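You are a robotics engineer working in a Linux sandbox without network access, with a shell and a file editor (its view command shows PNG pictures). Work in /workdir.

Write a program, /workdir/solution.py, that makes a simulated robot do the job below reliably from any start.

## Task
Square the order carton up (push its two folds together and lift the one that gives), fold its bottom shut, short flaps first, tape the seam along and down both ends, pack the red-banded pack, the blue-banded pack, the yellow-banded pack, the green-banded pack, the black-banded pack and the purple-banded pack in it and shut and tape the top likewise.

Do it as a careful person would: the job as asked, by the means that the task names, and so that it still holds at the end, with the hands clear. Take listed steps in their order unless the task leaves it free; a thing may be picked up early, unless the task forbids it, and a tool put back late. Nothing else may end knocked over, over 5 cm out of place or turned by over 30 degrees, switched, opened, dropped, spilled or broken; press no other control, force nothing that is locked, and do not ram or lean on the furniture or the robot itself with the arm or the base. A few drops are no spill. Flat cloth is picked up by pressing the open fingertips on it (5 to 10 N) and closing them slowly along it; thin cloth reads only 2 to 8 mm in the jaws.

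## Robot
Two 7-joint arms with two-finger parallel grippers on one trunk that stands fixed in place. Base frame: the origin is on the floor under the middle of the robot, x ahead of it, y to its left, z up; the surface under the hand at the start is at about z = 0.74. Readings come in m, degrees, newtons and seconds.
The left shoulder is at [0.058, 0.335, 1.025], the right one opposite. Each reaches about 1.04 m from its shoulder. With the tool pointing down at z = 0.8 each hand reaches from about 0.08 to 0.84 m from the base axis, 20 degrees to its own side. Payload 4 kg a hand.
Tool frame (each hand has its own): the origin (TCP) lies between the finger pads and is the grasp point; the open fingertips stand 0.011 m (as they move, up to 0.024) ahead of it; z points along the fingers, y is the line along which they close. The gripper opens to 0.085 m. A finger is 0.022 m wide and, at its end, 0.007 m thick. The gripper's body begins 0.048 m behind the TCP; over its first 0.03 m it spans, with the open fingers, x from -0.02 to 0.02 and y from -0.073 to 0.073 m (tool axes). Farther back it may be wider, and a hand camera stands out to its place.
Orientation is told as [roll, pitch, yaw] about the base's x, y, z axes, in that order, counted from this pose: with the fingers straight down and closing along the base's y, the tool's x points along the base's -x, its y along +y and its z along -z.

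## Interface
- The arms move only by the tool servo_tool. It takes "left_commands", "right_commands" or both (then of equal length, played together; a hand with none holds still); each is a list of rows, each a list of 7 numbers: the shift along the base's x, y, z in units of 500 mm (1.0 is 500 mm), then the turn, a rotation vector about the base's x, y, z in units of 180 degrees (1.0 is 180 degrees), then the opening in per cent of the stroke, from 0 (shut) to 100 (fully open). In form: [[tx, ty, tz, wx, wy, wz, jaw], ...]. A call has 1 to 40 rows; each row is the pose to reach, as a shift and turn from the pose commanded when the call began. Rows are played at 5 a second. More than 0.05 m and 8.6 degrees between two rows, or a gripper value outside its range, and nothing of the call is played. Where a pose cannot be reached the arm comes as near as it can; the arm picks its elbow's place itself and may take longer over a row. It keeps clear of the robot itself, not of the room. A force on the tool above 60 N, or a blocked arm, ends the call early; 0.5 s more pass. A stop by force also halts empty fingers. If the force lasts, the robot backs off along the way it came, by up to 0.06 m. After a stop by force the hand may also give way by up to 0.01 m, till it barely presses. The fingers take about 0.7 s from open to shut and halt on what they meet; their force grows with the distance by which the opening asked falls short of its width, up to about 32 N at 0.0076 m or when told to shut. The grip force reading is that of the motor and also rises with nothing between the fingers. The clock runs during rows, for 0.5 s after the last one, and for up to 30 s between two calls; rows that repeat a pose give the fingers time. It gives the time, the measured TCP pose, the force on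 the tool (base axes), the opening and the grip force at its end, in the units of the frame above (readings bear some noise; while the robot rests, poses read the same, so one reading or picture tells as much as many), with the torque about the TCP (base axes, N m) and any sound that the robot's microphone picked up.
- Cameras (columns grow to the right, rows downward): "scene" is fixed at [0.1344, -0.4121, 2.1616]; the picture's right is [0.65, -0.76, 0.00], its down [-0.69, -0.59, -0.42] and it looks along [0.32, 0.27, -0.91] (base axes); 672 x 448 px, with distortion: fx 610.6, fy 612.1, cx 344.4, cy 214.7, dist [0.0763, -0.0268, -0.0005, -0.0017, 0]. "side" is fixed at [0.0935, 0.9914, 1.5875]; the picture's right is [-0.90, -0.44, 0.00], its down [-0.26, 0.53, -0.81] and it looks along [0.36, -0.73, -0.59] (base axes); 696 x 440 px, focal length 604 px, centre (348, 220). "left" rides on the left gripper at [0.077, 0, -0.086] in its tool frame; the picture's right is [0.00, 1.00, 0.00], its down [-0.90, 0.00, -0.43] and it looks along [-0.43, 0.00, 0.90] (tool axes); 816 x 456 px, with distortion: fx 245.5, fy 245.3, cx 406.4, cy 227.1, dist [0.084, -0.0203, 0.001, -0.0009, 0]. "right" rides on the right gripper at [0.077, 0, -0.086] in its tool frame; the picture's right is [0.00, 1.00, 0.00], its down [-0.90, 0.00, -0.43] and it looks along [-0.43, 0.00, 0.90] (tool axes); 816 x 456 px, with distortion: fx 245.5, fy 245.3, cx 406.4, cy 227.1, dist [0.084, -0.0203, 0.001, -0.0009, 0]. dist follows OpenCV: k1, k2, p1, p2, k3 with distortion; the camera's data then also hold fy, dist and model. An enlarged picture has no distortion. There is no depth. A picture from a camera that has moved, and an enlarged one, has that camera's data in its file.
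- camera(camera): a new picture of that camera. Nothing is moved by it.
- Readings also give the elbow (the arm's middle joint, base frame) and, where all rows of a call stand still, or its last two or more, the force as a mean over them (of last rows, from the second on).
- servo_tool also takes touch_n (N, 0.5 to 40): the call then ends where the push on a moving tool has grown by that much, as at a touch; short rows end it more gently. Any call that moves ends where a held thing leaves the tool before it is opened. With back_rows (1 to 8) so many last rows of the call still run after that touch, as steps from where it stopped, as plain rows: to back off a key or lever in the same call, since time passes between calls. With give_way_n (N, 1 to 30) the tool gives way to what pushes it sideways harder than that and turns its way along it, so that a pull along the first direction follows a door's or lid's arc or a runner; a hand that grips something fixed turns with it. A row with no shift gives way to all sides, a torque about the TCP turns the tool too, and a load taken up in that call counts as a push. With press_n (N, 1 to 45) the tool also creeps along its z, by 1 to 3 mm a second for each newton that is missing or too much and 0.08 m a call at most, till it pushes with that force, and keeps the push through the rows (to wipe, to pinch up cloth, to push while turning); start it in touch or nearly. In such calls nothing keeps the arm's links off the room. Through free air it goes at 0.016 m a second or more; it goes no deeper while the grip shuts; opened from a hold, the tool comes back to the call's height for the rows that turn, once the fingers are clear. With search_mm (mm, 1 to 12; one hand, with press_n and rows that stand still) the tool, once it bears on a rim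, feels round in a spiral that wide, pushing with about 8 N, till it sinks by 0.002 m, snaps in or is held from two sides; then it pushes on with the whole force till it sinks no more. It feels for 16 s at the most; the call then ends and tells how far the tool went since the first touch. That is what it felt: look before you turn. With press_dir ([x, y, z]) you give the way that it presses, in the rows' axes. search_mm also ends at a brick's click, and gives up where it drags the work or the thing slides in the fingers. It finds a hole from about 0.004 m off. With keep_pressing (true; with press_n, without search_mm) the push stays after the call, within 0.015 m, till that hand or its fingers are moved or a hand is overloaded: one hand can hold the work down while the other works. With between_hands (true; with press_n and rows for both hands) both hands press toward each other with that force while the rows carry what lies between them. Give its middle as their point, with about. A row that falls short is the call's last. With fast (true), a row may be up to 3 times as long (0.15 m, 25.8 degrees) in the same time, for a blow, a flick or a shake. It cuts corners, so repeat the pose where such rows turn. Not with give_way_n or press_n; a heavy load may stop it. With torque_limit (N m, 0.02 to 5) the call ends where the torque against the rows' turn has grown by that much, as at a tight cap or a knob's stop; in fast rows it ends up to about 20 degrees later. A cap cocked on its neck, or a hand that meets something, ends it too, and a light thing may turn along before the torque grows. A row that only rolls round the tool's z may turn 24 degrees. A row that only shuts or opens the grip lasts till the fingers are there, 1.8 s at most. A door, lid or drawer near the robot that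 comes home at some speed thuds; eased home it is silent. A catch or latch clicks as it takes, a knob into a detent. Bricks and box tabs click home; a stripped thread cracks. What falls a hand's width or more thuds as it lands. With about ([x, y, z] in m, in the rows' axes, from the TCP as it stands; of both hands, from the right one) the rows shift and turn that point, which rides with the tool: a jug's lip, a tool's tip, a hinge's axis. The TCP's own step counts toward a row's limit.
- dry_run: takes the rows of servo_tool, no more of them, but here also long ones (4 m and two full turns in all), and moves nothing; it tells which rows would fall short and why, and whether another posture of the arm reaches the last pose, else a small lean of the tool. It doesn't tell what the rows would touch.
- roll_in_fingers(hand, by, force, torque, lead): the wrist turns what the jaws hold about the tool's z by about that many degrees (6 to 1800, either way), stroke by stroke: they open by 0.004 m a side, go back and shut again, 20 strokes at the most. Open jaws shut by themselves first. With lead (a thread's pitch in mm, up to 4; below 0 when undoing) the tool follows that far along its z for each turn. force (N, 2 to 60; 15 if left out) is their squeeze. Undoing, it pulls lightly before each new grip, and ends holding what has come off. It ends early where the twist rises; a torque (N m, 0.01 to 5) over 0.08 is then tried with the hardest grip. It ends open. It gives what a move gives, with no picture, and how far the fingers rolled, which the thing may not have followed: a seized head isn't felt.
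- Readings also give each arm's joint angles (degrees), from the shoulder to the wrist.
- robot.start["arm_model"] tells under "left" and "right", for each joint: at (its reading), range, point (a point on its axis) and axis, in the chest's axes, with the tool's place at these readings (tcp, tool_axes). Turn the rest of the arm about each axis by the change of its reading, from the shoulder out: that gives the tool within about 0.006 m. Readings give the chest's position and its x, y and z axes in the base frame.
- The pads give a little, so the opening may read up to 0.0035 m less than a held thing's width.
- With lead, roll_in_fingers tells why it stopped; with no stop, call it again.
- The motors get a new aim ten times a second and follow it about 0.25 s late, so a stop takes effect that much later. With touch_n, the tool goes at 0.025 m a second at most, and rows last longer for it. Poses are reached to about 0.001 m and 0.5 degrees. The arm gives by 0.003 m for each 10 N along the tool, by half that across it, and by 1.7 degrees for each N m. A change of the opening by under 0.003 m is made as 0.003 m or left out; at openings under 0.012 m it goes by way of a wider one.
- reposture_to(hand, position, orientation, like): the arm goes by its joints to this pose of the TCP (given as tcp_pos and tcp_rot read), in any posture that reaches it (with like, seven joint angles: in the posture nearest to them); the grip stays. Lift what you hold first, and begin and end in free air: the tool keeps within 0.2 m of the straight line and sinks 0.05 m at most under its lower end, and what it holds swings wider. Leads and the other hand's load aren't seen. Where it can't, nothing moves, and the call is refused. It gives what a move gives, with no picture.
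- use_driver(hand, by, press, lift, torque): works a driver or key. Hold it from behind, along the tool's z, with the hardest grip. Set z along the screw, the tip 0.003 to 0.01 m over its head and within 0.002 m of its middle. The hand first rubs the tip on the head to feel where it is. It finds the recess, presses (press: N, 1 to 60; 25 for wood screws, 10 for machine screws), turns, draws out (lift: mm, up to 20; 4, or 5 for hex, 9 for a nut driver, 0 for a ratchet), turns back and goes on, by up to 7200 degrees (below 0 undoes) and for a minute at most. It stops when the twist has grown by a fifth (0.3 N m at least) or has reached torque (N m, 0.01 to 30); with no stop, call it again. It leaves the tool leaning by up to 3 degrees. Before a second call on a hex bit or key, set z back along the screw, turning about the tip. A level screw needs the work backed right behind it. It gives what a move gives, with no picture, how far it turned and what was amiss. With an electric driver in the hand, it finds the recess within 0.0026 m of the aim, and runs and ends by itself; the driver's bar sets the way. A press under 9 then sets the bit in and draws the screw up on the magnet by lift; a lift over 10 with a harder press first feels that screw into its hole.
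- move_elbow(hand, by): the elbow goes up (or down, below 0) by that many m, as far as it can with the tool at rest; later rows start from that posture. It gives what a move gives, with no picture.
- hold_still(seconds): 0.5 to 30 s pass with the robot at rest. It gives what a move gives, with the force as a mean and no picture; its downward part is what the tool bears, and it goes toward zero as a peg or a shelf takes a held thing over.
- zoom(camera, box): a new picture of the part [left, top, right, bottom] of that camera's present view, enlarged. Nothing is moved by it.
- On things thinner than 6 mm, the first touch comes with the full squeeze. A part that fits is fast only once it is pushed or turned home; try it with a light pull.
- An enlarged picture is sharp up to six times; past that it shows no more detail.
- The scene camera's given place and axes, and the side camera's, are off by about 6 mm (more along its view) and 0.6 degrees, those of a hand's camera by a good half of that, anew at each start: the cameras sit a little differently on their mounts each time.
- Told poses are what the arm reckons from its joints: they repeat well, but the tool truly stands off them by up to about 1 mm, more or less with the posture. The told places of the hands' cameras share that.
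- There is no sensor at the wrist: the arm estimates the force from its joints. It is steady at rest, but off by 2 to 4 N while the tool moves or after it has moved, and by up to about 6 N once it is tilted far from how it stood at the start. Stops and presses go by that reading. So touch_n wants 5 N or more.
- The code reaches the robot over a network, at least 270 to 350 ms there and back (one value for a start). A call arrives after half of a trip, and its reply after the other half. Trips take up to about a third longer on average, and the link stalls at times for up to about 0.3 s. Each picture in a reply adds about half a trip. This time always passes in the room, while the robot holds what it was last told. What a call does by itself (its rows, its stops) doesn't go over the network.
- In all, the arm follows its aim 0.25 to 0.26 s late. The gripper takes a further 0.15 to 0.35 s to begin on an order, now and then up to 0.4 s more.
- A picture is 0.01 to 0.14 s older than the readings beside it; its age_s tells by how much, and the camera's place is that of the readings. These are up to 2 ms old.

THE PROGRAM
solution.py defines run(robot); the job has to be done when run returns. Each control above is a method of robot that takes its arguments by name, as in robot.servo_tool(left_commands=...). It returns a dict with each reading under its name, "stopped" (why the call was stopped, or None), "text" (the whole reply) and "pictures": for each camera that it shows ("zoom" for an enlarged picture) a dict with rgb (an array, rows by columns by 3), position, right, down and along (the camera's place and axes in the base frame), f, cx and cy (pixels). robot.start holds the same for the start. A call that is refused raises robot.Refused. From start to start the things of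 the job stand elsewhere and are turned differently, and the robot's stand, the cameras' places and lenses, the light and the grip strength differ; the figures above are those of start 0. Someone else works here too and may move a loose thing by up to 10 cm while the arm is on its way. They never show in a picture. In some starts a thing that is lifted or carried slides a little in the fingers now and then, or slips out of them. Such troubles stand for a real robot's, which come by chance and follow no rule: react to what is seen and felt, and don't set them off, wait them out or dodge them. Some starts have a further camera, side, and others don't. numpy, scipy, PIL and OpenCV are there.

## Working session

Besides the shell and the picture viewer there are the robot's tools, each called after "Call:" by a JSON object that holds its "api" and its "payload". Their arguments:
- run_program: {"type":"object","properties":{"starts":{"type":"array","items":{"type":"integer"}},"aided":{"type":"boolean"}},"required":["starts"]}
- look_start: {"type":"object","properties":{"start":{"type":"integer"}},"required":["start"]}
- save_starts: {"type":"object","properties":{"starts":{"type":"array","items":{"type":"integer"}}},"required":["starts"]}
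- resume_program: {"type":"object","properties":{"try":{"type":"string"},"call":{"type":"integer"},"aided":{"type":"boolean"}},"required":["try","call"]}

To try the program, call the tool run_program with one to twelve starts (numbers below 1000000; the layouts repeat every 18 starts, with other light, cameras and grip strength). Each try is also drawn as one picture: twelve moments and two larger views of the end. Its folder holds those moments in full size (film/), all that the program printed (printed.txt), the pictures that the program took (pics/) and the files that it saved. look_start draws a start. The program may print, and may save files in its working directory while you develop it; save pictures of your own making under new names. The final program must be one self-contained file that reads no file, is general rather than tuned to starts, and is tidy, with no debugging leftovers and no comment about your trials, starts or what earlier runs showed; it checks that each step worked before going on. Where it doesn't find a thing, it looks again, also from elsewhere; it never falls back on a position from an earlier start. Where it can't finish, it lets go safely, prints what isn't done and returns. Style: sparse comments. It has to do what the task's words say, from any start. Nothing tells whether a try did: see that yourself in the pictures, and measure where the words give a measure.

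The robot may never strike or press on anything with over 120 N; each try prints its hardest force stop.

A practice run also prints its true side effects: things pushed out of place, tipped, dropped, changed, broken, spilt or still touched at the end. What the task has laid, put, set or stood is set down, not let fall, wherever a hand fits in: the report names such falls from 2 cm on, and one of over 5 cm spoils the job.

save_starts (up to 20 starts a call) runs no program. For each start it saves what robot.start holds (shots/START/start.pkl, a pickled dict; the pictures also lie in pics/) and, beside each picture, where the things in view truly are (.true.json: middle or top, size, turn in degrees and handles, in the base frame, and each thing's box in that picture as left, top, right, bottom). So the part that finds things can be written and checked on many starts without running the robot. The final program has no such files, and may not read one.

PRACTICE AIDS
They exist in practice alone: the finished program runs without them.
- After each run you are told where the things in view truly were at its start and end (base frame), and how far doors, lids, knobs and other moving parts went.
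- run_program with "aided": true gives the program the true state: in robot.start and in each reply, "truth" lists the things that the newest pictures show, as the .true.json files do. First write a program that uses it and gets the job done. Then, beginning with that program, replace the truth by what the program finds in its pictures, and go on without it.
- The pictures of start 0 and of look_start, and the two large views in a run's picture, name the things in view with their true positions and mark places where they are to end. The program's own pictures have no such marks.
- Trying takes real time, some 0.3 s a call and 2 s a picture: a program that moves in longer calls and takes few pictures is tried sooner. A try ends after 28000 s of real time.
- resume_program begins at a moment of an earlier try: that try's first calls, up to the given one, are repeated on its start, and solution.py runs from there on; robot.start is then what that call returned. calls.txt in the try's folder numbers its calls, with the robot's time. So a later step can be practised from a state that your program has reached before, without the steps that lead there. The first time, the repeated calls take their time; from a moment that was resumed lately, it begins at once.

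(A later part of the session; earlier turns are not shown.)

```bash
cd /workdir; cat dev/see.py
```

```text
# Carton: half spans to the walls' mid-planes, wall height, flap length, half the board.
HALF_LONG, HALF_WIDE, WALL, FLAP, SKIN = 0.1118, 0.0916, 0.136, 0.092, 0.0018
SHORT_DROP, SPRUNG = 0.004, 0.07
BOTTOM_UP, UPRIGHT = TABLE + 0.227, TABLE + 0.138
HALF_TUBE, HALF_FLAT, HALF_TALL = WALL / 2 + FLAP, 0.2, 0.1144

# Pack, along its axis from its middle toward the film's tail.
PACKS = ("red", "blue", "yellow", "green", "black", "purple")
PACK_RADIUS, PACK_HALF, BAND = 0.0255, 0.0845, (-0.0485, -0.016)

# Tape gun, in its own axes from the handle's middle: x toward the nose, z up as it lies.
ROLL, ROLLER, ROLLER_RADIUS, HUB_RADIUS = V(0.132, 0.026, 0), V(0.2355, -0.0325, 0), 0.012, 0.037
GUN_HEIGHT, GUN_GRIP = 0.029, V(0.045, 0, 0.002)

EYE = V(0.077, 0, -0.086)
FINGER_OUTLINE = V((0.31, 0.1), (0.53, 0.1), (0.85, 0.42), (1.2, 0.44), (1.7, 1), (0, 1), (0, 0.66), (0.47, 0.66), (0.31, 0.32))
# Hue, its tolerance and the least saturation.
HUES = {"red": (2, 16, 0.3), "blue": (218, 22, 0.3), "yellow": (53, 14, 0.3), "green": (136, 35, 0.15),
        "purple": (272, 25, 0.2), "orange": (30, 16, 0.48)}

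Fit = namedtuple("Fit", "place yaw skew score")


def ramp(values, zero, one):
    return np.clip((values - zero) / (one - zero), 0, 1)


class View:
    """A picture with its camera, which fix shifts and turns a little in its own axes."""

    def __init__(self, picture, fix=np.zeros(6), gain=1 / 255):
        self.K = V((picture["f"], 0, picture["cx"]), (0, picture.get("fy", picture["f"]), picture["cy"]), (0, 0, 1))
        self.dist = V(*picture.get("dist", [0] * 5))
        self.told = V(*picture["position"]), V(*(picture[k] for k in ("right", "down", "along"))).T
        self.correct(fix)
        self.rgb = cv2.GaussianBlur((picture["rgb"] * gain).astype(np.float32), (0, 0), 0.7)
        self.hidden = np.zeros(self.rgb.shape[:2], np.uint8)
        self.maps = {}

    def correct(self, fix):
        place, axes = self.told
        self.place, self.axes = place + axes @ fix[:3], axes @ Rotation.from_rotvec(fix[3:]).as_matrix()

    def within(self, origin, axes):
        """The same view, reckoned in another frame."""
        view = copy(self)
        view.place, view.axes = (self.place - origin) @ axes, axes.T @ self.axes
        return view

    def without_fingers(self, jaw=100):
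        for side in (1, -1):
            for shut in np.linspace(0, 1 - jaw / 100, 4):
                outline = (FINGER_OUTLINE - shut * V(0.4, 0.05)) * (side, 1)
                cv2.fillPoly(self.hidden, [np.int32(outline * self.K[0, 0] + self.K[:2, 2])], 1)
        return self

    def project(self, points):
        d = (points - self.place) @ self.axes
        x, y = np.moveaxis(np.clip(d[..., :2] / np.maximum(d[..., 2:], 1e-6), -1.8, 1.8), -1, 0)
        k1, k2, p1, p2, k3 = self.dist
        r2 = np.minimum(x * x + y * y, 3.6)
        gain = 1 + r2 * (k1 + r2 * (k2 + r2 * k3)) + 2 * p1 * y + 2 * p2 * x
        return np.stack([x * gain + p2 * r2, y * gain + p1 * r2], -1) * self.K.diagonal()[:2] + self.K[:2, 2]

    def rays(self, pixels):
        """Directions in the camera's axes."""
        flat = cv2.undistortPointsIter(np.array(pixels, float).reshape(-1, 1, 2), self.K, self.dist, None, None,
                                       (cv2.TERM_CRITERIA_COUNT, 30, 0))[:, 0]
        return unit(np.c_[flat, np.ones(len(flat))])

    def layer(self, name):
        hue, saturation, value = cv2.split(cv2.cvtColor(self.rgb, cv2.COLOR_RGB2HSV))
        if name in HUES:
            middle, tolerance, least = HUES[name]
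            return (ramp(abs(wrap(hue - middle)), tolerance, tolerance - 8) * ramp(saturation, least, least + 0.2)
                    * ramp(value, 0.08, 0.16))
        if name == "white":
            return ramp(saturation, 0.22, 0.12) * ramp(value, 0.26, 0.4)
        if name == "black":
            return ramp(saturation, 0.26, 0.16) * ramp(value, 0.38, 0.28)
        red, green, blue = cv2.split(np.log(self.rgb + 0.03))
        if name == "flutes":
            return np.tanh(10 * cv2.GaussianBlur(np.sqrt(abs(cv2.cornerMinEigenVal(green, 3))), (0, 0), 1))
        return {"warmth": red - blue, "light": green, "tone": np.dstack([green, 2 * (red - blue)]), "rgb": self.rgb.copy()}[name]

    def sample(self, name, points):
        """A layer's values at a grid of points; nan where the picture does not show them."""
        if name not in self.maps:
            self.maps[name] = self.layer(name)
            self.maps[name][self.hidden > 0] = np.nan
        pixels = np.nan_to_num(self.project(points), nan=-9).astype(np.float32)
        return cv2.remap(self.maps[name], pixels, None, cv2.INTER_LINEAR, borderValue=[np.nan] * 3)


def grid(middle, u, v, half, step):
    a, b = (np.arange(-round(h / step), round(h / step) + 1) * step for h in half)
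    return middle + a[:, None, None] * u + b[:, None] * v


def box_outline(eye, low, high, count):
    """Points on the outline of a box that is seen from above, and their outward normals."""
    points, normals = [], []
    for axis in (0, 1):
        for sign, corner in ((-1, low), (1, high)):
            p = np.tile(np.linspace(low, high, count + 2)[1:-1], (len(eye), 1, 1))
            p[..., axis] = corner[axis]
            p[..., 2] = np.where(sign * (eye[:, axis] - corner[axis]) > 0, low[2], high[2])[:, None]
            points.append(p)
            normals += [sign * np.eye(3)[axis]] * count
    return np.concatenate(points, 1), np.array(normals)


def carton_outline(half_x, half_y, height):
    """The edges of a box that face the eye; its origin is the middle of its top."""
    half = V(half_x, half_y, height / 2)
    faces = [(a, Z) for a in (X, -X, Y, -Y)]
    if height:
        faces += [(a, -Z) for a in (X, -X, Y, -Y)] + [(a, b) for a in (X, -X) for b in (Y, -Y)]

    def outline(eye, count):
        points, normals = [], []
        for a, b in faces:
            middle, along = (a + b - Z) * half, np.cross(a, b)
            facing = np.maximum((eye - middle) @ a, (eye - middle) @ b) > 0.03
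            if facing.any():
                points.append(np.where(facing, 1, np.nan)[:, None, None]
                              * (middle + np.linspace(-0.9, 0.9, 2 * count)[:, None] * along * half))
                normals.append(np.repeat(unit(np.cross(eye - middle, along))[:, None], 2 * count, 1))
        return [("tone", np.concatenate(points, 1), np.concatenate(normals, 1))]
    return outline


def rim_outline(eye, count):
    """The cut edges of the four upright flaps, which show the board's flutes."""
    steps = np.linspace(-0.85, 0.85, 2 * count)[:, None]
    return [edge for sign in (1, -1) for edge in (("flutes", sign * HALF_WIDE * X + steps * HALF_LONG * Y, X),
                                                  ("flutes", V(0, sign * HALF_LONG, -SHORT_DROP) + steps * HALF_WIDE * X, Y))]


def lid_outline(eye, count):
    steps = np.linspace(-0.9, 0.9, 2 * count)[:, None]
    return ([("tone", 0.091 * side + steps * HALF_LONG * Y, X) for side in (X, -X)]
            + [("tone", np.vstack([end * Y + steps * 0.045 * X for end in (-0.107, 0.1125)]), Y)])


def roller_outline(eye, count):
    """The tape on the gun's roller: x from the grip toward the nose, y along the roller, z the way that it rolls."""
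    steps, axle = np.linspace(-1, 1, count)[:, None], (ROLLER - GUN_GRIP) * X
    out = unit(np.cross(Y, eye - axle))[:, None]
    web = axle + ROLLER_RADIUS * Z - 0.011 * (1 + steps) * V(1, 0, 0.146)
    return ([("orange", np.vstack([web + 0.024 * Y, web - 0.024 * Y]), np.repeat([Y, -Y], count, 0)),
             ("orange", axle + ROLLER_RADIUS * out + 0.02 * steps * Y, out)])


def gun_outline(eye, count):
    s, c = sincos(np.arange(4 * count)[:, None] * 90 / count)
    out = c * X + s * Y
    hub = ROLL + GUN_HEIGHT * Z + HUB_RADIUS * out
    return [("red", hub, out), ("orange", hub, -out),
            ("red", *box_outline(eye, V(-0.059, -0.0105, -0.016), V(0.063, 0.0105, 0.018), count))]


def pack_outline(colour, held=False):
    def outline(eye, count):
        up = unit(eye * V(0, 1, 1))[:, None]
        side, steps = np.cross(up, X), np.linspace(-1, 1, count)[:, None]
        s, c = sincos(45 * steps)
        arc = c * up + s * side
        band = [(colour, PACK_RADIUS * arc + BAND[0] * X, -X), (colour, PACK_RADIUS * arc + BAND[1] * X, X)]
        cup = [("white", (0.045 + 0.015 * steps) * X + (0.0205 - 0.002 * steps) * out, out) for out in (side, -side)]
        if held:
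            return [band[1], ("light", 0.0177 * arc + 0.0668 * X, X),
                    *(("light", (0.06 + 0.005 * steps) * X + 0.0185 * out, out) for out in (side, -side))]
        ribs = np.where(steps < 0, -0.056 + 0.024 * steps, -0.01 + 0.028 * steps) * X
        return 2 * band + cup + [("white", ribs + PACK_RADIUS * out, out) for out in (side, -side)]
    return outline


def leaflet_outline(eye, count):
    steps = np.linspace(-1, 1, 3 * count)[:, None]
    slope = (1.1 + steps) * V(0.03, 0, 0.06)
    return [("white", 0.19 * steps * Y, -X), ("white", slope + 0.208 * Y, Y), ("white", slope - 0.208 * Y, -Y)]


def agreement(view, outline, poses, z, gap):
    """How sharply the picture changes across each part of the outline, 0 to 1, for poses (x, y, yaw, skew)."""
    (s, c), (s2, c2) = sincos(poses[:, 2:3] + poses[:, 3:]), sincos(poses[:, 2:3])
    axes = np.stack([c * X + s * Y, c2 * Y - s2 * X, 0 * c + Z], 1)
    places = np.c_[poses[:, :2], np.full(len(poses), z)][:, None]
    scores = []
    for layer, points, normals in outline(((view.place - places) * axes).sum(2), 4 if gap > 0.006 else 16):
        def across(offset):
            return view.sample(layer, places + (points + offset * normals) @ axes)

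        if layer == "flutes":
            line = np.max([across(f * gap) * (1 - 0.6 * abs(f)) for f in (-0.8, -0.4, 0, 0.4, 0.8)], 0)
            change = line - np.minimum(across(-0.015), across(0.015))
        else:
            change = across(-gap) - across(gap)
            change = np.tanh(2 * norm(change)) if layer == "tone" else np.tanh(3 * change) if layer == "light" else change
        expected = np.isfinite(points[..., 0]).sum(-1)
        scores.append(np.nansum(change, 1) / np.maximum(np.isfinite(change).sum(1), 0.5 * expected + 0.5))
    return np.array(scores)


def locate(view, outline, near, spread, yaws, seed=None, free=(1, 1, 1, 0)):
    """The pose of a thing within the spread of a place; a seed (colour, point of the thing) narrows the search."""
    places = grid(near, X, Y, np.broadcast_to(spread, 2), 0.01)
    anchor = 0 * X
    if seed:
        anchor = seed[1]
        places = places[view.sample(seed[0], places + anchor * Z) > 0.6]
    poses = np.vstack([np.c_[(p - rot(Z, yaw) @ anchor)[:, :2], np.tile((yaw, 0), (len(p), 1))]
                       for yaw in yaws for p in [places.reshape(-1, 3)]])
    if not len(poses):
        return Fit(near, 0, 0, 0)
    scores = np.concatenate([agreement(view, outline, part, near[2], 0.01).mean(0)
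                             for part in np.array_split(poses, len(poses) // 4000 + 1)])
    moves = np.unique((np.indices((3,) * 4).reshape(4, -1).T - 1) * V(1, 1, 500, 500) * free, axis=0)
    fits = []
    for _ in range(3):
        pose = poses[scores.argmax()]
        scores[(norm(poses[:, :2] - pose[:2]) < 0.015) & (abs(wrap(poses[:, 2] - pose[2])) < 20)] = -1
        for gap in np.repeat((0.008, 0.005, 0.003, 0.002), 4):
            near_by = np.vstack([pose + gap * f * moves for f in (0.5, 0.12)])
            pose = near_by[agreement(view, outline, near_by, near[2], gap).mean(0).argmax()]
        parts = agreement(view, outline, pose[None], near[2], 0.004)
        fits.append(Fit(V(*pose[:2], near[2]), *pose[2:], (parts.mean() + parts.min()) / 2))
    return best_of(fits)


def best_of(fits):
    return max(fits, key=lambda fit: fit.score)


def same_pose(a, b, shift=0.015, turn=10):
    return norm((a.place - b.place)[:2]) < shift and abs(wrap(a.yaw - b.yaw)) < turn


# Things that lie on the table: outline, height of its origin, yaws to try and seed.
LOOSE = {"flat carton": (carton_outline(HALF_TUBE, HALF_FLAT, 0), 0.01, range(-48, 49, 3), None),
         "tape gun": (gun_outline, GUN_HEIGHT, range(-180, 180, 5), ("red", ROLL + GUN_HEIGHT * Z)),
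         **{k + " pack": (pack_outline(k), PACK_RADIUS, range(-180, 180, 12), (k, V(np.mean(BAND), 0, 0.02))) for k in PACKS}}


def locate_loose(name, view, near, spread):
    outline, height, yaws, seed = LOOSE[name]
    return locate(view, outline, V(*near[:2], TABLE + height), spread, yaws, seed)


def table_edges(views):
    """The x of the table's front edge and the y of its right edge, where a wall stands."""
    def strongest(points, across):
        change = [norm(v.sample("tone", points + 0.008 * across) - v.sample("tone", points - 0.008 * across)) for v in views]
        return np.median(np.nan_to_num(np.fmax(*change)), 1).argmax()

    points = grid(V(0.4, 0, TABLE), X, Y, (0.2, 0.5), 0.005)
    front = points[strongest(points, X), 0, 0]
    points = grid(V(front + 0.17, -0.62, TABLE), Y, X, (0.22, 0.15), 0.005)
    warm = np.nan_to_num(views[1].sample("warmth", points)) > 0.1
    return front, points[(warm.mean(1) > 0.3).argmax(), 0, 1]


def white_gain(picture):
    rgb = picture["rgb"].reshape(-1, 3)
    return 0.75 / np.median(rgb[rgb.min(1) >= np.percentile(rgb.min(1), 98.5)], 0)


def mount_errors(views):
    """How each hand's camera sits on its mount: the fixes that make the rays to matched spots meet."""
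    table, sift, found = grid(V(0.62, 0, TABLE + 0.01), X, Y, (0.36, 0.7), 0.0014), cv2.SIFT_create(1500, 3, 0.02), []
    for hand, view in views:
        picture = view.sample("rgb", table).mean(2)
        spots, looks = sift.detectAndCompute(np.uint8(np.nan_to_num(picture).clip(0, 1) * 255),
                                             cv2.erode(np.uint8(np.isfinite(picture)), np.ones((15, 15))))
        places = table[0, 0] + 0.0014 * np.array([(*s.pt[::-1], 0) for s in spots])
        found.append((places, looks, view.rays(view.project(places))))
    pairs = []
    for i, j in zip(*np.triu_indices(len(views), 1)):
        matches = cv2.BFMatcher().knnMatch(found[i][1], found[j][1], 2)
        a, b = np.array([(m.queryIdx, m.trainIdx) for m, n in matches if m.distance < 0.7 * n.distance], int).reshape(-1, 2).T
        close = norm(found[i][0][a] - found[j][0][b]) < 0.03
        pairs.append((views[i][1], views[j][1], found[i][2][a[close]], found[j][2][b[close]]))

    def misses(fixes):
        for hand, view in views:
            view.correct(fixes[:6] if hand == "left" else fixes[6:])
        errors = [fixes / 0.02]
        for one, other, a, b in pairs:
            a, b, base = a @ one.axes.T, b @ other.axes.T, unit(other.place - one.place)
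            errors.append(245 * (np.cross(a, b) @ base) / np.hypot(norm(np.cross(a, base)), norm(np.cross(b, base))))
        return np.concatenate(errors)

    fixes = np.zeros(12)
    for scale in (3, 0.3):
        fixes = least_squares(misses, fixes, loss="cauchy", f_scale=scale, x_scale=0.003).x
    misses(fixes)
    return {"left": fixes[:6], "right": fixes[6:]}
```

```bash
cd /workdir; cat dev/steps.py
```

```text
class Carton:
    """The carton: t runs along the seam toward the robot's left, n across it; its flaps reach above its top."""

    def __init__(self, xy, yaw, top, reach=FLAP, half_wide=HALF_WIDE):
        self.top = self.place = V(xy[0], xy[1], top)
        self.yaw = yaw
        self.t = rot(Z, yaw) @ Y
        self.n = np.cross(self.t, Z)
        self.reach, self.half_wide = reach, half_wide

    def moved(self, xy, yaw):
        return Carton(xy, yaw, self.top[2], self.reach, self.half_wide)

    def at(self, t=0.0, n=0.0, h=0.0):
        return self.top + t * self.t + n * self.n + h * Z

    def flap(self, out, angle, radius, off=SKIN):
        """A point outside the flap whose wall faces out, folded in by that angle."""
        short = abs(out @ self.t) > 0.5
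        s, c = sincos(angle)
        hinge = self.top + (out * HALF_LONG - SHORT_DROP * Z if short else out * HALF_WIDE)
        return hinge + radius * (Z * c - out * s) + off * (out * c + Z * s)

    def distance(self, points):
        d = points - self.top
        beyond = np.stack([abs(d @ self.t) - HALF_LONG, abs(d @ self.n) - self.half_wide, d[..., 2] - self.reach], -1)
        return norm(np.maximum(beyond, 0)) + np.minimum(beyond.max(-1), 0)

    def locate(self, view, spread=0.12):
        yaws = self.yaw + np.arange(-30, 31, 6)
        if self.reach:
            return locate(view, rim_outline, self.at(h=FLAP), spread, yaws, free=(1, 1, 1, 1))
        outline = carton_outline(self.half_wide + SKIN, HALF_LONG + SKIN, self.top[2] + SKIN - TABLE)
        return locate(view, outline, self.at(h=SKIN), spread, yaws)


class Leaflet(Fit):
    def distance(self, points):
        x, y, z = np.moveaxis((points - self.place) @ rot(Z, self.yaw), -1, 0)
        return np.max([0.45 * z - 0.89 * x, abs(y) - 0.21, z - 0.28], 0)


def squaring(flat, tube):
    """Both hands' paths, stage by stage. Each fingertip's edge sits in the groove of a fold,
    and the carton is drawn to the tube's place while it opens."""
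    def tips(side, y, height, tilt, f=0.0):
        across = rot(Z, flat.yaw + f * (tube.yaw - flat.yaw)) @ Y
        middle = flat.place + f * (tube.at(-0.09) - flat.place)
        return tips_at(V(*middle[:2], TABLE + height) + y * across, leaning(side * across, tilt), 80, -PAD)

    def arc(angle, f=1.0, radius=0.177):
        s, c = sincos(angle)
        return tips(-1, -0.02 - radius * c, 0.0036 + radius * s, np.clip(45 - angle / 2, -15, 12), f)

    rising = ((28, 0), (36, 0.12), (44, 0.32), (53, 0.56), (62, 0.8), (71, 1), (80, 1), (87, 1))
    return {"left": [[tips(1, 0.19, 0.2, 8)], [tips(1, 0.18, 0.08, 8)],
                     [tips(1, 0.18, 0.016, 8), tips(1, 0.206, 0.014, 8), tips(1, 0.206, 0.0038, 8)],
                     [tips(1, 0.196, 0.0038, 8), tips(1, 0.19, 0.0038, 8), tips(1, 0.184, 0.0038, 9.5)],
                     [tips(1, 0.2, 0.005, 10, f) for _, f in rising] + [tips(1, 0.23, 0.06, 15, 1), tips(1, 0.4, 0.22, 10, 1)]],
            "right": [[tips(-1, -0.19, 0.2, 8)], [tips(-1, -0.16, 0.08, 6)],
                      [tips(-1, -0.16, 0.02, 6), tips(-1, -0.206, 0.018, 8), tips(-1, -0.206, 0.01, 12)],
                      [tips(-1, -0.196, 0.01, 12), tips(-1, -0.19, 0.058, 12), tips(-1, -0.184, 0.058, 12)],
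                      [arc(a, f) for a, f in rising],
                      [arc(a) for a in (100, 112, 124, 130, 137)], [arc(a) for a in (130, 120, 110, 100, 90)],
                      [arc(90, 1, 0.19)], [arc(90, 1, 0.27)]]}


def quarter_turn(bot, start, goal, rising, half, grip, camera, slants):
    """Squeezes the carton between the hands, turns its rising side up and sets it down at the goal.

    half is its half size along rising, across and up; each hand's slant toward its camera has a first and a last value.
    """
    hinge = np.cross(rising, Z)

    def pose(hand, angle, gap, lift=0.0):
        f, (s, c) = angle / 90, sincos(angle)
        R = rot(Z, f * (goal.yaw - start.yaw)) @ rot(hinge, angle)
        out = hinge * np.sign(hinge[1]) * SIDE[hand]
        lean, square = sincos(np.interp(f, (0, 1), slants[hand]))
        middle = V(*(start.top + f * (goal.top - start.top))[:2], TABLE + half[0] * s + half[2] * c + lift)
        touch = grip[0] * rising + grip[1] * Z + out * (half[1] + gap + PAD * abs(lean))
        return tips_at(middle + R @ touch, R @ pointing(-out * square - camera * lean, camera), 60)

    def squeeze():
        return (bot.force("left") - bot.force("right")) @ hinge * np.sign(hinge[1]) / 2

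    closing = {h: [pose(h, 0, 0.03, 0.04), pose(h, 0, 0.02), pose(h, 0, -0.005)] for h in SIDE}
    turning = {h: [pose(h, a, -0.005, 0.012) for a in range(0, 91, 10)] for h in SIDE}
    leaving = {h: [pose(h, 90, -0.005, -0.001), pose(h, 90, 0.012), pose(h, 90, 0.03, 0.05)] for h in SIDE}
    for h in SIDE:
        bot.reach(h, closing[h] + turning[h] + leaving[h])
    show(bot, 'pre', view='left')
    show(bot, 'pre', view='right')
    bot.move(0.08, hold=2, **{h: closing[h][:2] for h in SIDE})
    loose = squeeze()
    bot.move(0.02, hold=3, **{h: closing[h][2] for h in SIDE})
    show(bot, 'squeeze %.1f' % (squeeze() - loose))
    if squeeze() - loose < 3:
        bot.move(0.05, **{h: closing[h][1::-1] for h in SIDE})
        raise Trouble("the hands do not hold the carton")
    bot.move(0.06, 25, **turning)
    show(bot, 'turned')
    bot.move(0.03, **leaving)


def slide_by_flap(bot, c, goal):
    """Pinches the left short flap and slides the open carton to the goal."""
    def pinch(k, jaw, up=0.0):
        return k.flap(k.t, 0, FLAP - 0.012 + up, 0), leaning(-k.n, 15, k.n), jaw

    way = [Carton(c.top + f * (goal.top - c.top), c.yaw + f * (goal.yaw - c.yaw), c.top[2]) for f in np.linspace(0, 1, 7)]
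    bot.reach("left", [pinch(c, 60, 0.06)] + [pinch(k, 0) for k in way] + [pinch(goal, 60, 0.06)])
    bot.move(0.1, left=pinch(c, 60))
    bot.grip("left", 0)
    show(bot, 'pinch')
    bot.move(0.08, 25, left=[pinch(k, 0) for k in way])
    bot.grip("left", 60)
    bot.move(0.1, left=pinch(goal, 60, 0.06))


def folding(c):
    """The hands' paths that crease the short flaps, hold them down and crease the long ones over them."""
    t, n = c.t, c.n

    def push(out, angle, off=SKIN):
        edge = -PAD * np.clip((55 - angle) / 10, -1, 1)
        radius = np.interp(angle, (0, 45, 65), (0.082, 0.066, 0.046))
        return tips_at(c.flap(out, angle, radius, off), leaning(out, 35), 80, edge)

    def hook(out, toward, lean, angle, off=SKIN, radius=0.07, along=0.0):
        R = leaning(toward, lean, out)
        low = -0.007 * np.sign(R[2, 1])
        return tips_at(c.flap(out, angle, radius, off) - along * toward, R, 0, -PAD, low * min(1, angle / 45))

    def straddle(h):
        jaw = np.interp(h, (0.015, 0.035, 0.05), (70, 82, 100))
        return tips_at(c.at(0.005 * (h > 0.055), 0.033, h - SHORT_DROP + SKIN), leaning(t, 3 + 180 * h, n), jaw)

    angles = (0, 15, 30, 45, 60, 75, 90, 103)
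    left = [shifted(push(t, 0, 0.03), 0.06 * Z), push(t, 0, 0.02)] + [push(t, a) for a in angles]
    right = [hook(-t, -n, 30, 0, 0.02, r, 0.035) for r in (0.13, 0.07)] + [hook(-t, -n, 30, a, along=0.035) for a in angles]
    near = [push(-n, 0, 0.04)] + [push(-n, a) for a in (0, 15, 30, 45, 60, 78, 99)]
    far = ([hook(n, t, 35, 0, 0.02, r) for r in (0.125, 0.075)]
           + [hook(n, t, 35, a, radius=0.075) for a in (0, 15, 30, 45, 60, 75, 92)])
    return ([left, left[-2:3:-1], [shifted(left[4], 0.03 * Z), *map(straddle, (0.085, 0.06, 0.048, 0.035, 0.015, -0.009))],
             [straddle(0.13)] + far[:2], far[2:], far[-2:3:-1] + [shifted(far[4], 0.05 * Z)]],
            [right, right[-2:3:-1] + [shifted(right[4], 0.08 * Z), shifted(right[4], 0.08 * Z - 0.2 * n)],
             near, near[-2:2:-1] + [shifted(near[3], 0.05 * Z - 0.1 * n)]])


def fold_flaps(bot, c):
    left, right = folding(c)
    bot.reach("left", sum(left, []))
    bot.reach("right", right[0] + right[1])
    bot.move(0.08, left=left[0], right=right[0])
    show(bot, 'short')
    bot.move(0.12, left=left[1], right=right[1])
    bot.move(0.12, left=left[2][:2])
    bot.move(0.04, left=left[2][2:])
    show(bot, 'straddle', view='left')
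    bot.reach("right", right[2] + right[3])
    bot.move(0.08, right=right[2])
    show(bot, 'near')
    bot.move(left=left[3])
    bot.move(0.08, left=left[4])
    show(bot, 'far')
    bot.move(0.1, left=left[5], right=right[3])


GUN_SLANT, HANDLE_WIDTHS, TAB, TAPE_PRESS = 44, (0.016, 0.028), 0.064, 10
GUN_BALLS = [(ROLL, 0.06), (V(0.23, -0.025, 0), 0.035), (V(-0.045, 0, 0), 0.02)]


def gun_grasp(gun, jaw, up=0.0, slant=GUN_SLANT, camera=-X):
    axes = rot(Z, gun.yaw)
    return gun.place + axes @ GUN_GRIP + up * Z, axes @ leaning(-X, slant, camera), jaw


def gun_lift(gun):
    return [gun_grasp(gun, 0, 0.1), shifted(gun_grasp(gun, 0, 0.22), V(0.04, 0.03, 0))]


def gun_in_hand(slide=0.0, pitch=0.0):
    """The gun's place and axes in the tool frame, slid toward its nose and turned between the pads."""
    axes = leaning(-X, GUN_SLANT).T @ rot(-Y, pitch)
    return axes @ (slide * X - GUN_GRIP), axes


def locate_roller(view, tool):
    axes = tool[1] @ gun_in_hand()[1]
    view = view.within(tool[0] + axes @ (ROLLER * Y - GUN_GRIP * Z), axes @ rot(X, 90))
    return locate(view, roller_outline, 0 * X, (0.04, 0), range(-24, 25, 3), free=(1, 0, 0.6, 0))


def roller_at(c, held, along, height, lean, aside=0.0):
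    """Waypoint that puts the roller over the seam, the handle leaning ahead."""
    s, co = sincos(lean)
    nose, back = -Z * co - c.t * s, Z * s - c.t * co
    R = np.column_stack([nose, back, np.cross(nose, back)]) @ held[1].T
    return c.at(along, aside, height) - R @ (held[0] + held[1] @ ROLLER), R, 0


def tape_strokes(c, held):
    """The roller's way: into sight, to the first end, up it and to the middle, on and down the other end, and off."""
    end, top = HALF_LONG + SKIN + ROLLER_RADIUS, SKIN + ROLLER_RADIUS
    wall = end - 0.013
    strokes = ([(-0.05, 0.09, 0, 0.03), (0, 0.038, 15, 0.03)],
               [(-end - 0.025, 0.04, -3), (-end - 0.015, -TAB, -3), (-wall, -TAB, -3)],
               [(-wall, -0.002, -3), (-end + 0.012, top - 0.007, 3), (-end + 0.022, top - 0.006, 12), (0, top - 0.006, 15)],
               [(0.05, top - 0.006, 35), (end - 0.022, top - 0.007, 50), (end - 0.009, top - 0.008, 55),
                (end + 0.003, 0, 57), (end + 0.003, -0.013, 57), (wall, -0.013, 57), (wall, -TAB, 57)],
               [(0.15, -0.06, 48), (0.16, 0.06, 25), (0.02, 0.08, 5)])
    return [[roller_at(c, held, *w) for w in stroke] for stroke in strokes]


def taped(c, views):
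    """Whether the tape shows on the seam and on each end."""
    end = HALF_LONG + SKIN
    parts = [[c.at(t, 0, SKIN) for t in np.linspace(-0.1, 0.1, 21)]]
    parts += [[c.at(t, 0, -h) for h in np.linspace(0.012, 0.042, 7)] for t in (end, -end)]
    for points in parts:
        warmth = np.array([v.sample("warmth", np.array(points)[:, None] + V(-0.045, 0, 0.045)[:, None] * c.n) for v in views])
        if np.mean(np.fmax.reduce(warmth[..., 1] - warmth[..., ::2].mean(2)) > 0.2) < 0.85:
            return False
    return True


def astride(c, height, jaw=90):
    """The left hand over both long flaps."""
    return tips_at(c.at(0.088, 0, SKIN + height), leaning(c.t, 38, -c.t), jaw, -PAD)


def beside(c, height):
    """The left hand over the far flap, out of the gun's way."""
    return tips_at(c.at(0.06, 0.076, SKIN + height), leaning(unit(c.t + c.n), 32, c.n - c.t), 0, 0, -0.007)


# Packs: three lie along the seam on the floor, three across them.
FLOOR = TABLE + 0.006
PACK_IN_HAND, PACK_WIDTHS = V(0.0135, 0, 0), (0.04, 0.058)
PACK_BALLS = [(*(PACK_IN_HAND + x * X), 0.03) for x in (-0.06, 0, 0.06)]


def pack_grasp(middle, axis, jaw, tilt=0.0, up=0.0):
    """The camera looks along the axis; tilt turns the hand about it."""
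    R = rot(axis, tilt) @ pointing(-Z, axis)
    return middle + up * Z - R @ PACK_IN_HAND, R, jaw


def stowing(c, slot, sign, slid=0 * X):
    """Paths that lower a pack into its slot, and that roll it to the wall and leave."""
    layer, side = slot // 3, (1, -1, 0)[slot % 3]
    axis, across, half = (sign * c.n, c.t, HALF_LONG) if layer else (sign * c.t, c.n, HALF_WIDE)
    lean = side * np.sign(np.cross(Z, across) @ -axis)
    rest = V(*c.top[:2], FLOOR + (1 + 2 * layer) * PACK_RADIUS)
    clear = c.top[2] + FLAP + PACK_RADIUS - rest[2]

    def pose(out, up, tilt, jaw, skew=0.0):
        return pack_grasp(rest + side * out * across, rot(Z, skew) @ axis, jaw, lean * tilt, up)

    drop, wall, skew = half - 0.064, 0.042 if layer else 0.031, 35 * layer
    low = 0.004 if side else 0.009
    way = [pose(0, clear + 0.04, 0, 0, skew), pose(0, clear - 0.035, 0, 0, skew), pose(0, clear - 0.05, 0, 0),
           pose(drop, 0.05, 10, 0), pose(drop, low, 10, 0), pose(drop, low, 10, 68), pose(drop - 0.008, 0.053, 10, 68)]
    way = [shifted(w, -w[1] @ slid) for w in way]
    if side:
        way += [pose(drop - 0.046, 0.057, 0, 0), pose(drop - 0.046, 0.013, 0, 0), pose(wall, 0.013, 8, 0), pose(wall - 0.012, 0.017, 6, 0)]
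    return way[:5], way[5:], pose(0, clear + 0.04, 0, way[-1][2])


def locate_held(view, colour, tool):
    """How far the pack has slid between the pads, in the tool's axes."""
    view = view.within(tool[0] + tool[1] @ PACK_IN_HAND, tool[1] @ rot(X, 90))
    fit = locate(view, pack_outline(colour, True), 0 * X, (0.02, 0.01), [0], free=(1, 1, 0, 0))
    return fit._replace(place=rot(X, 90) @ fit.place)


def band_inside(c, view, slot):
    """Where a pack's band shows in the carton, or None."""
    points = grid(V(*c.top[:2], FLOOR + (1.8 + 2 * (slot // 3)) * PACK_RADIUS), c.t, c.n, (HALF_LONG, HALF_WIDE), 0.002)
    band = cv2.erode(np.uint8(view.sample(PACKS[slot], points) > 0.5), np.ones((7, 7))) > 0
    return points[band].mean(0) if band.any() else None
```

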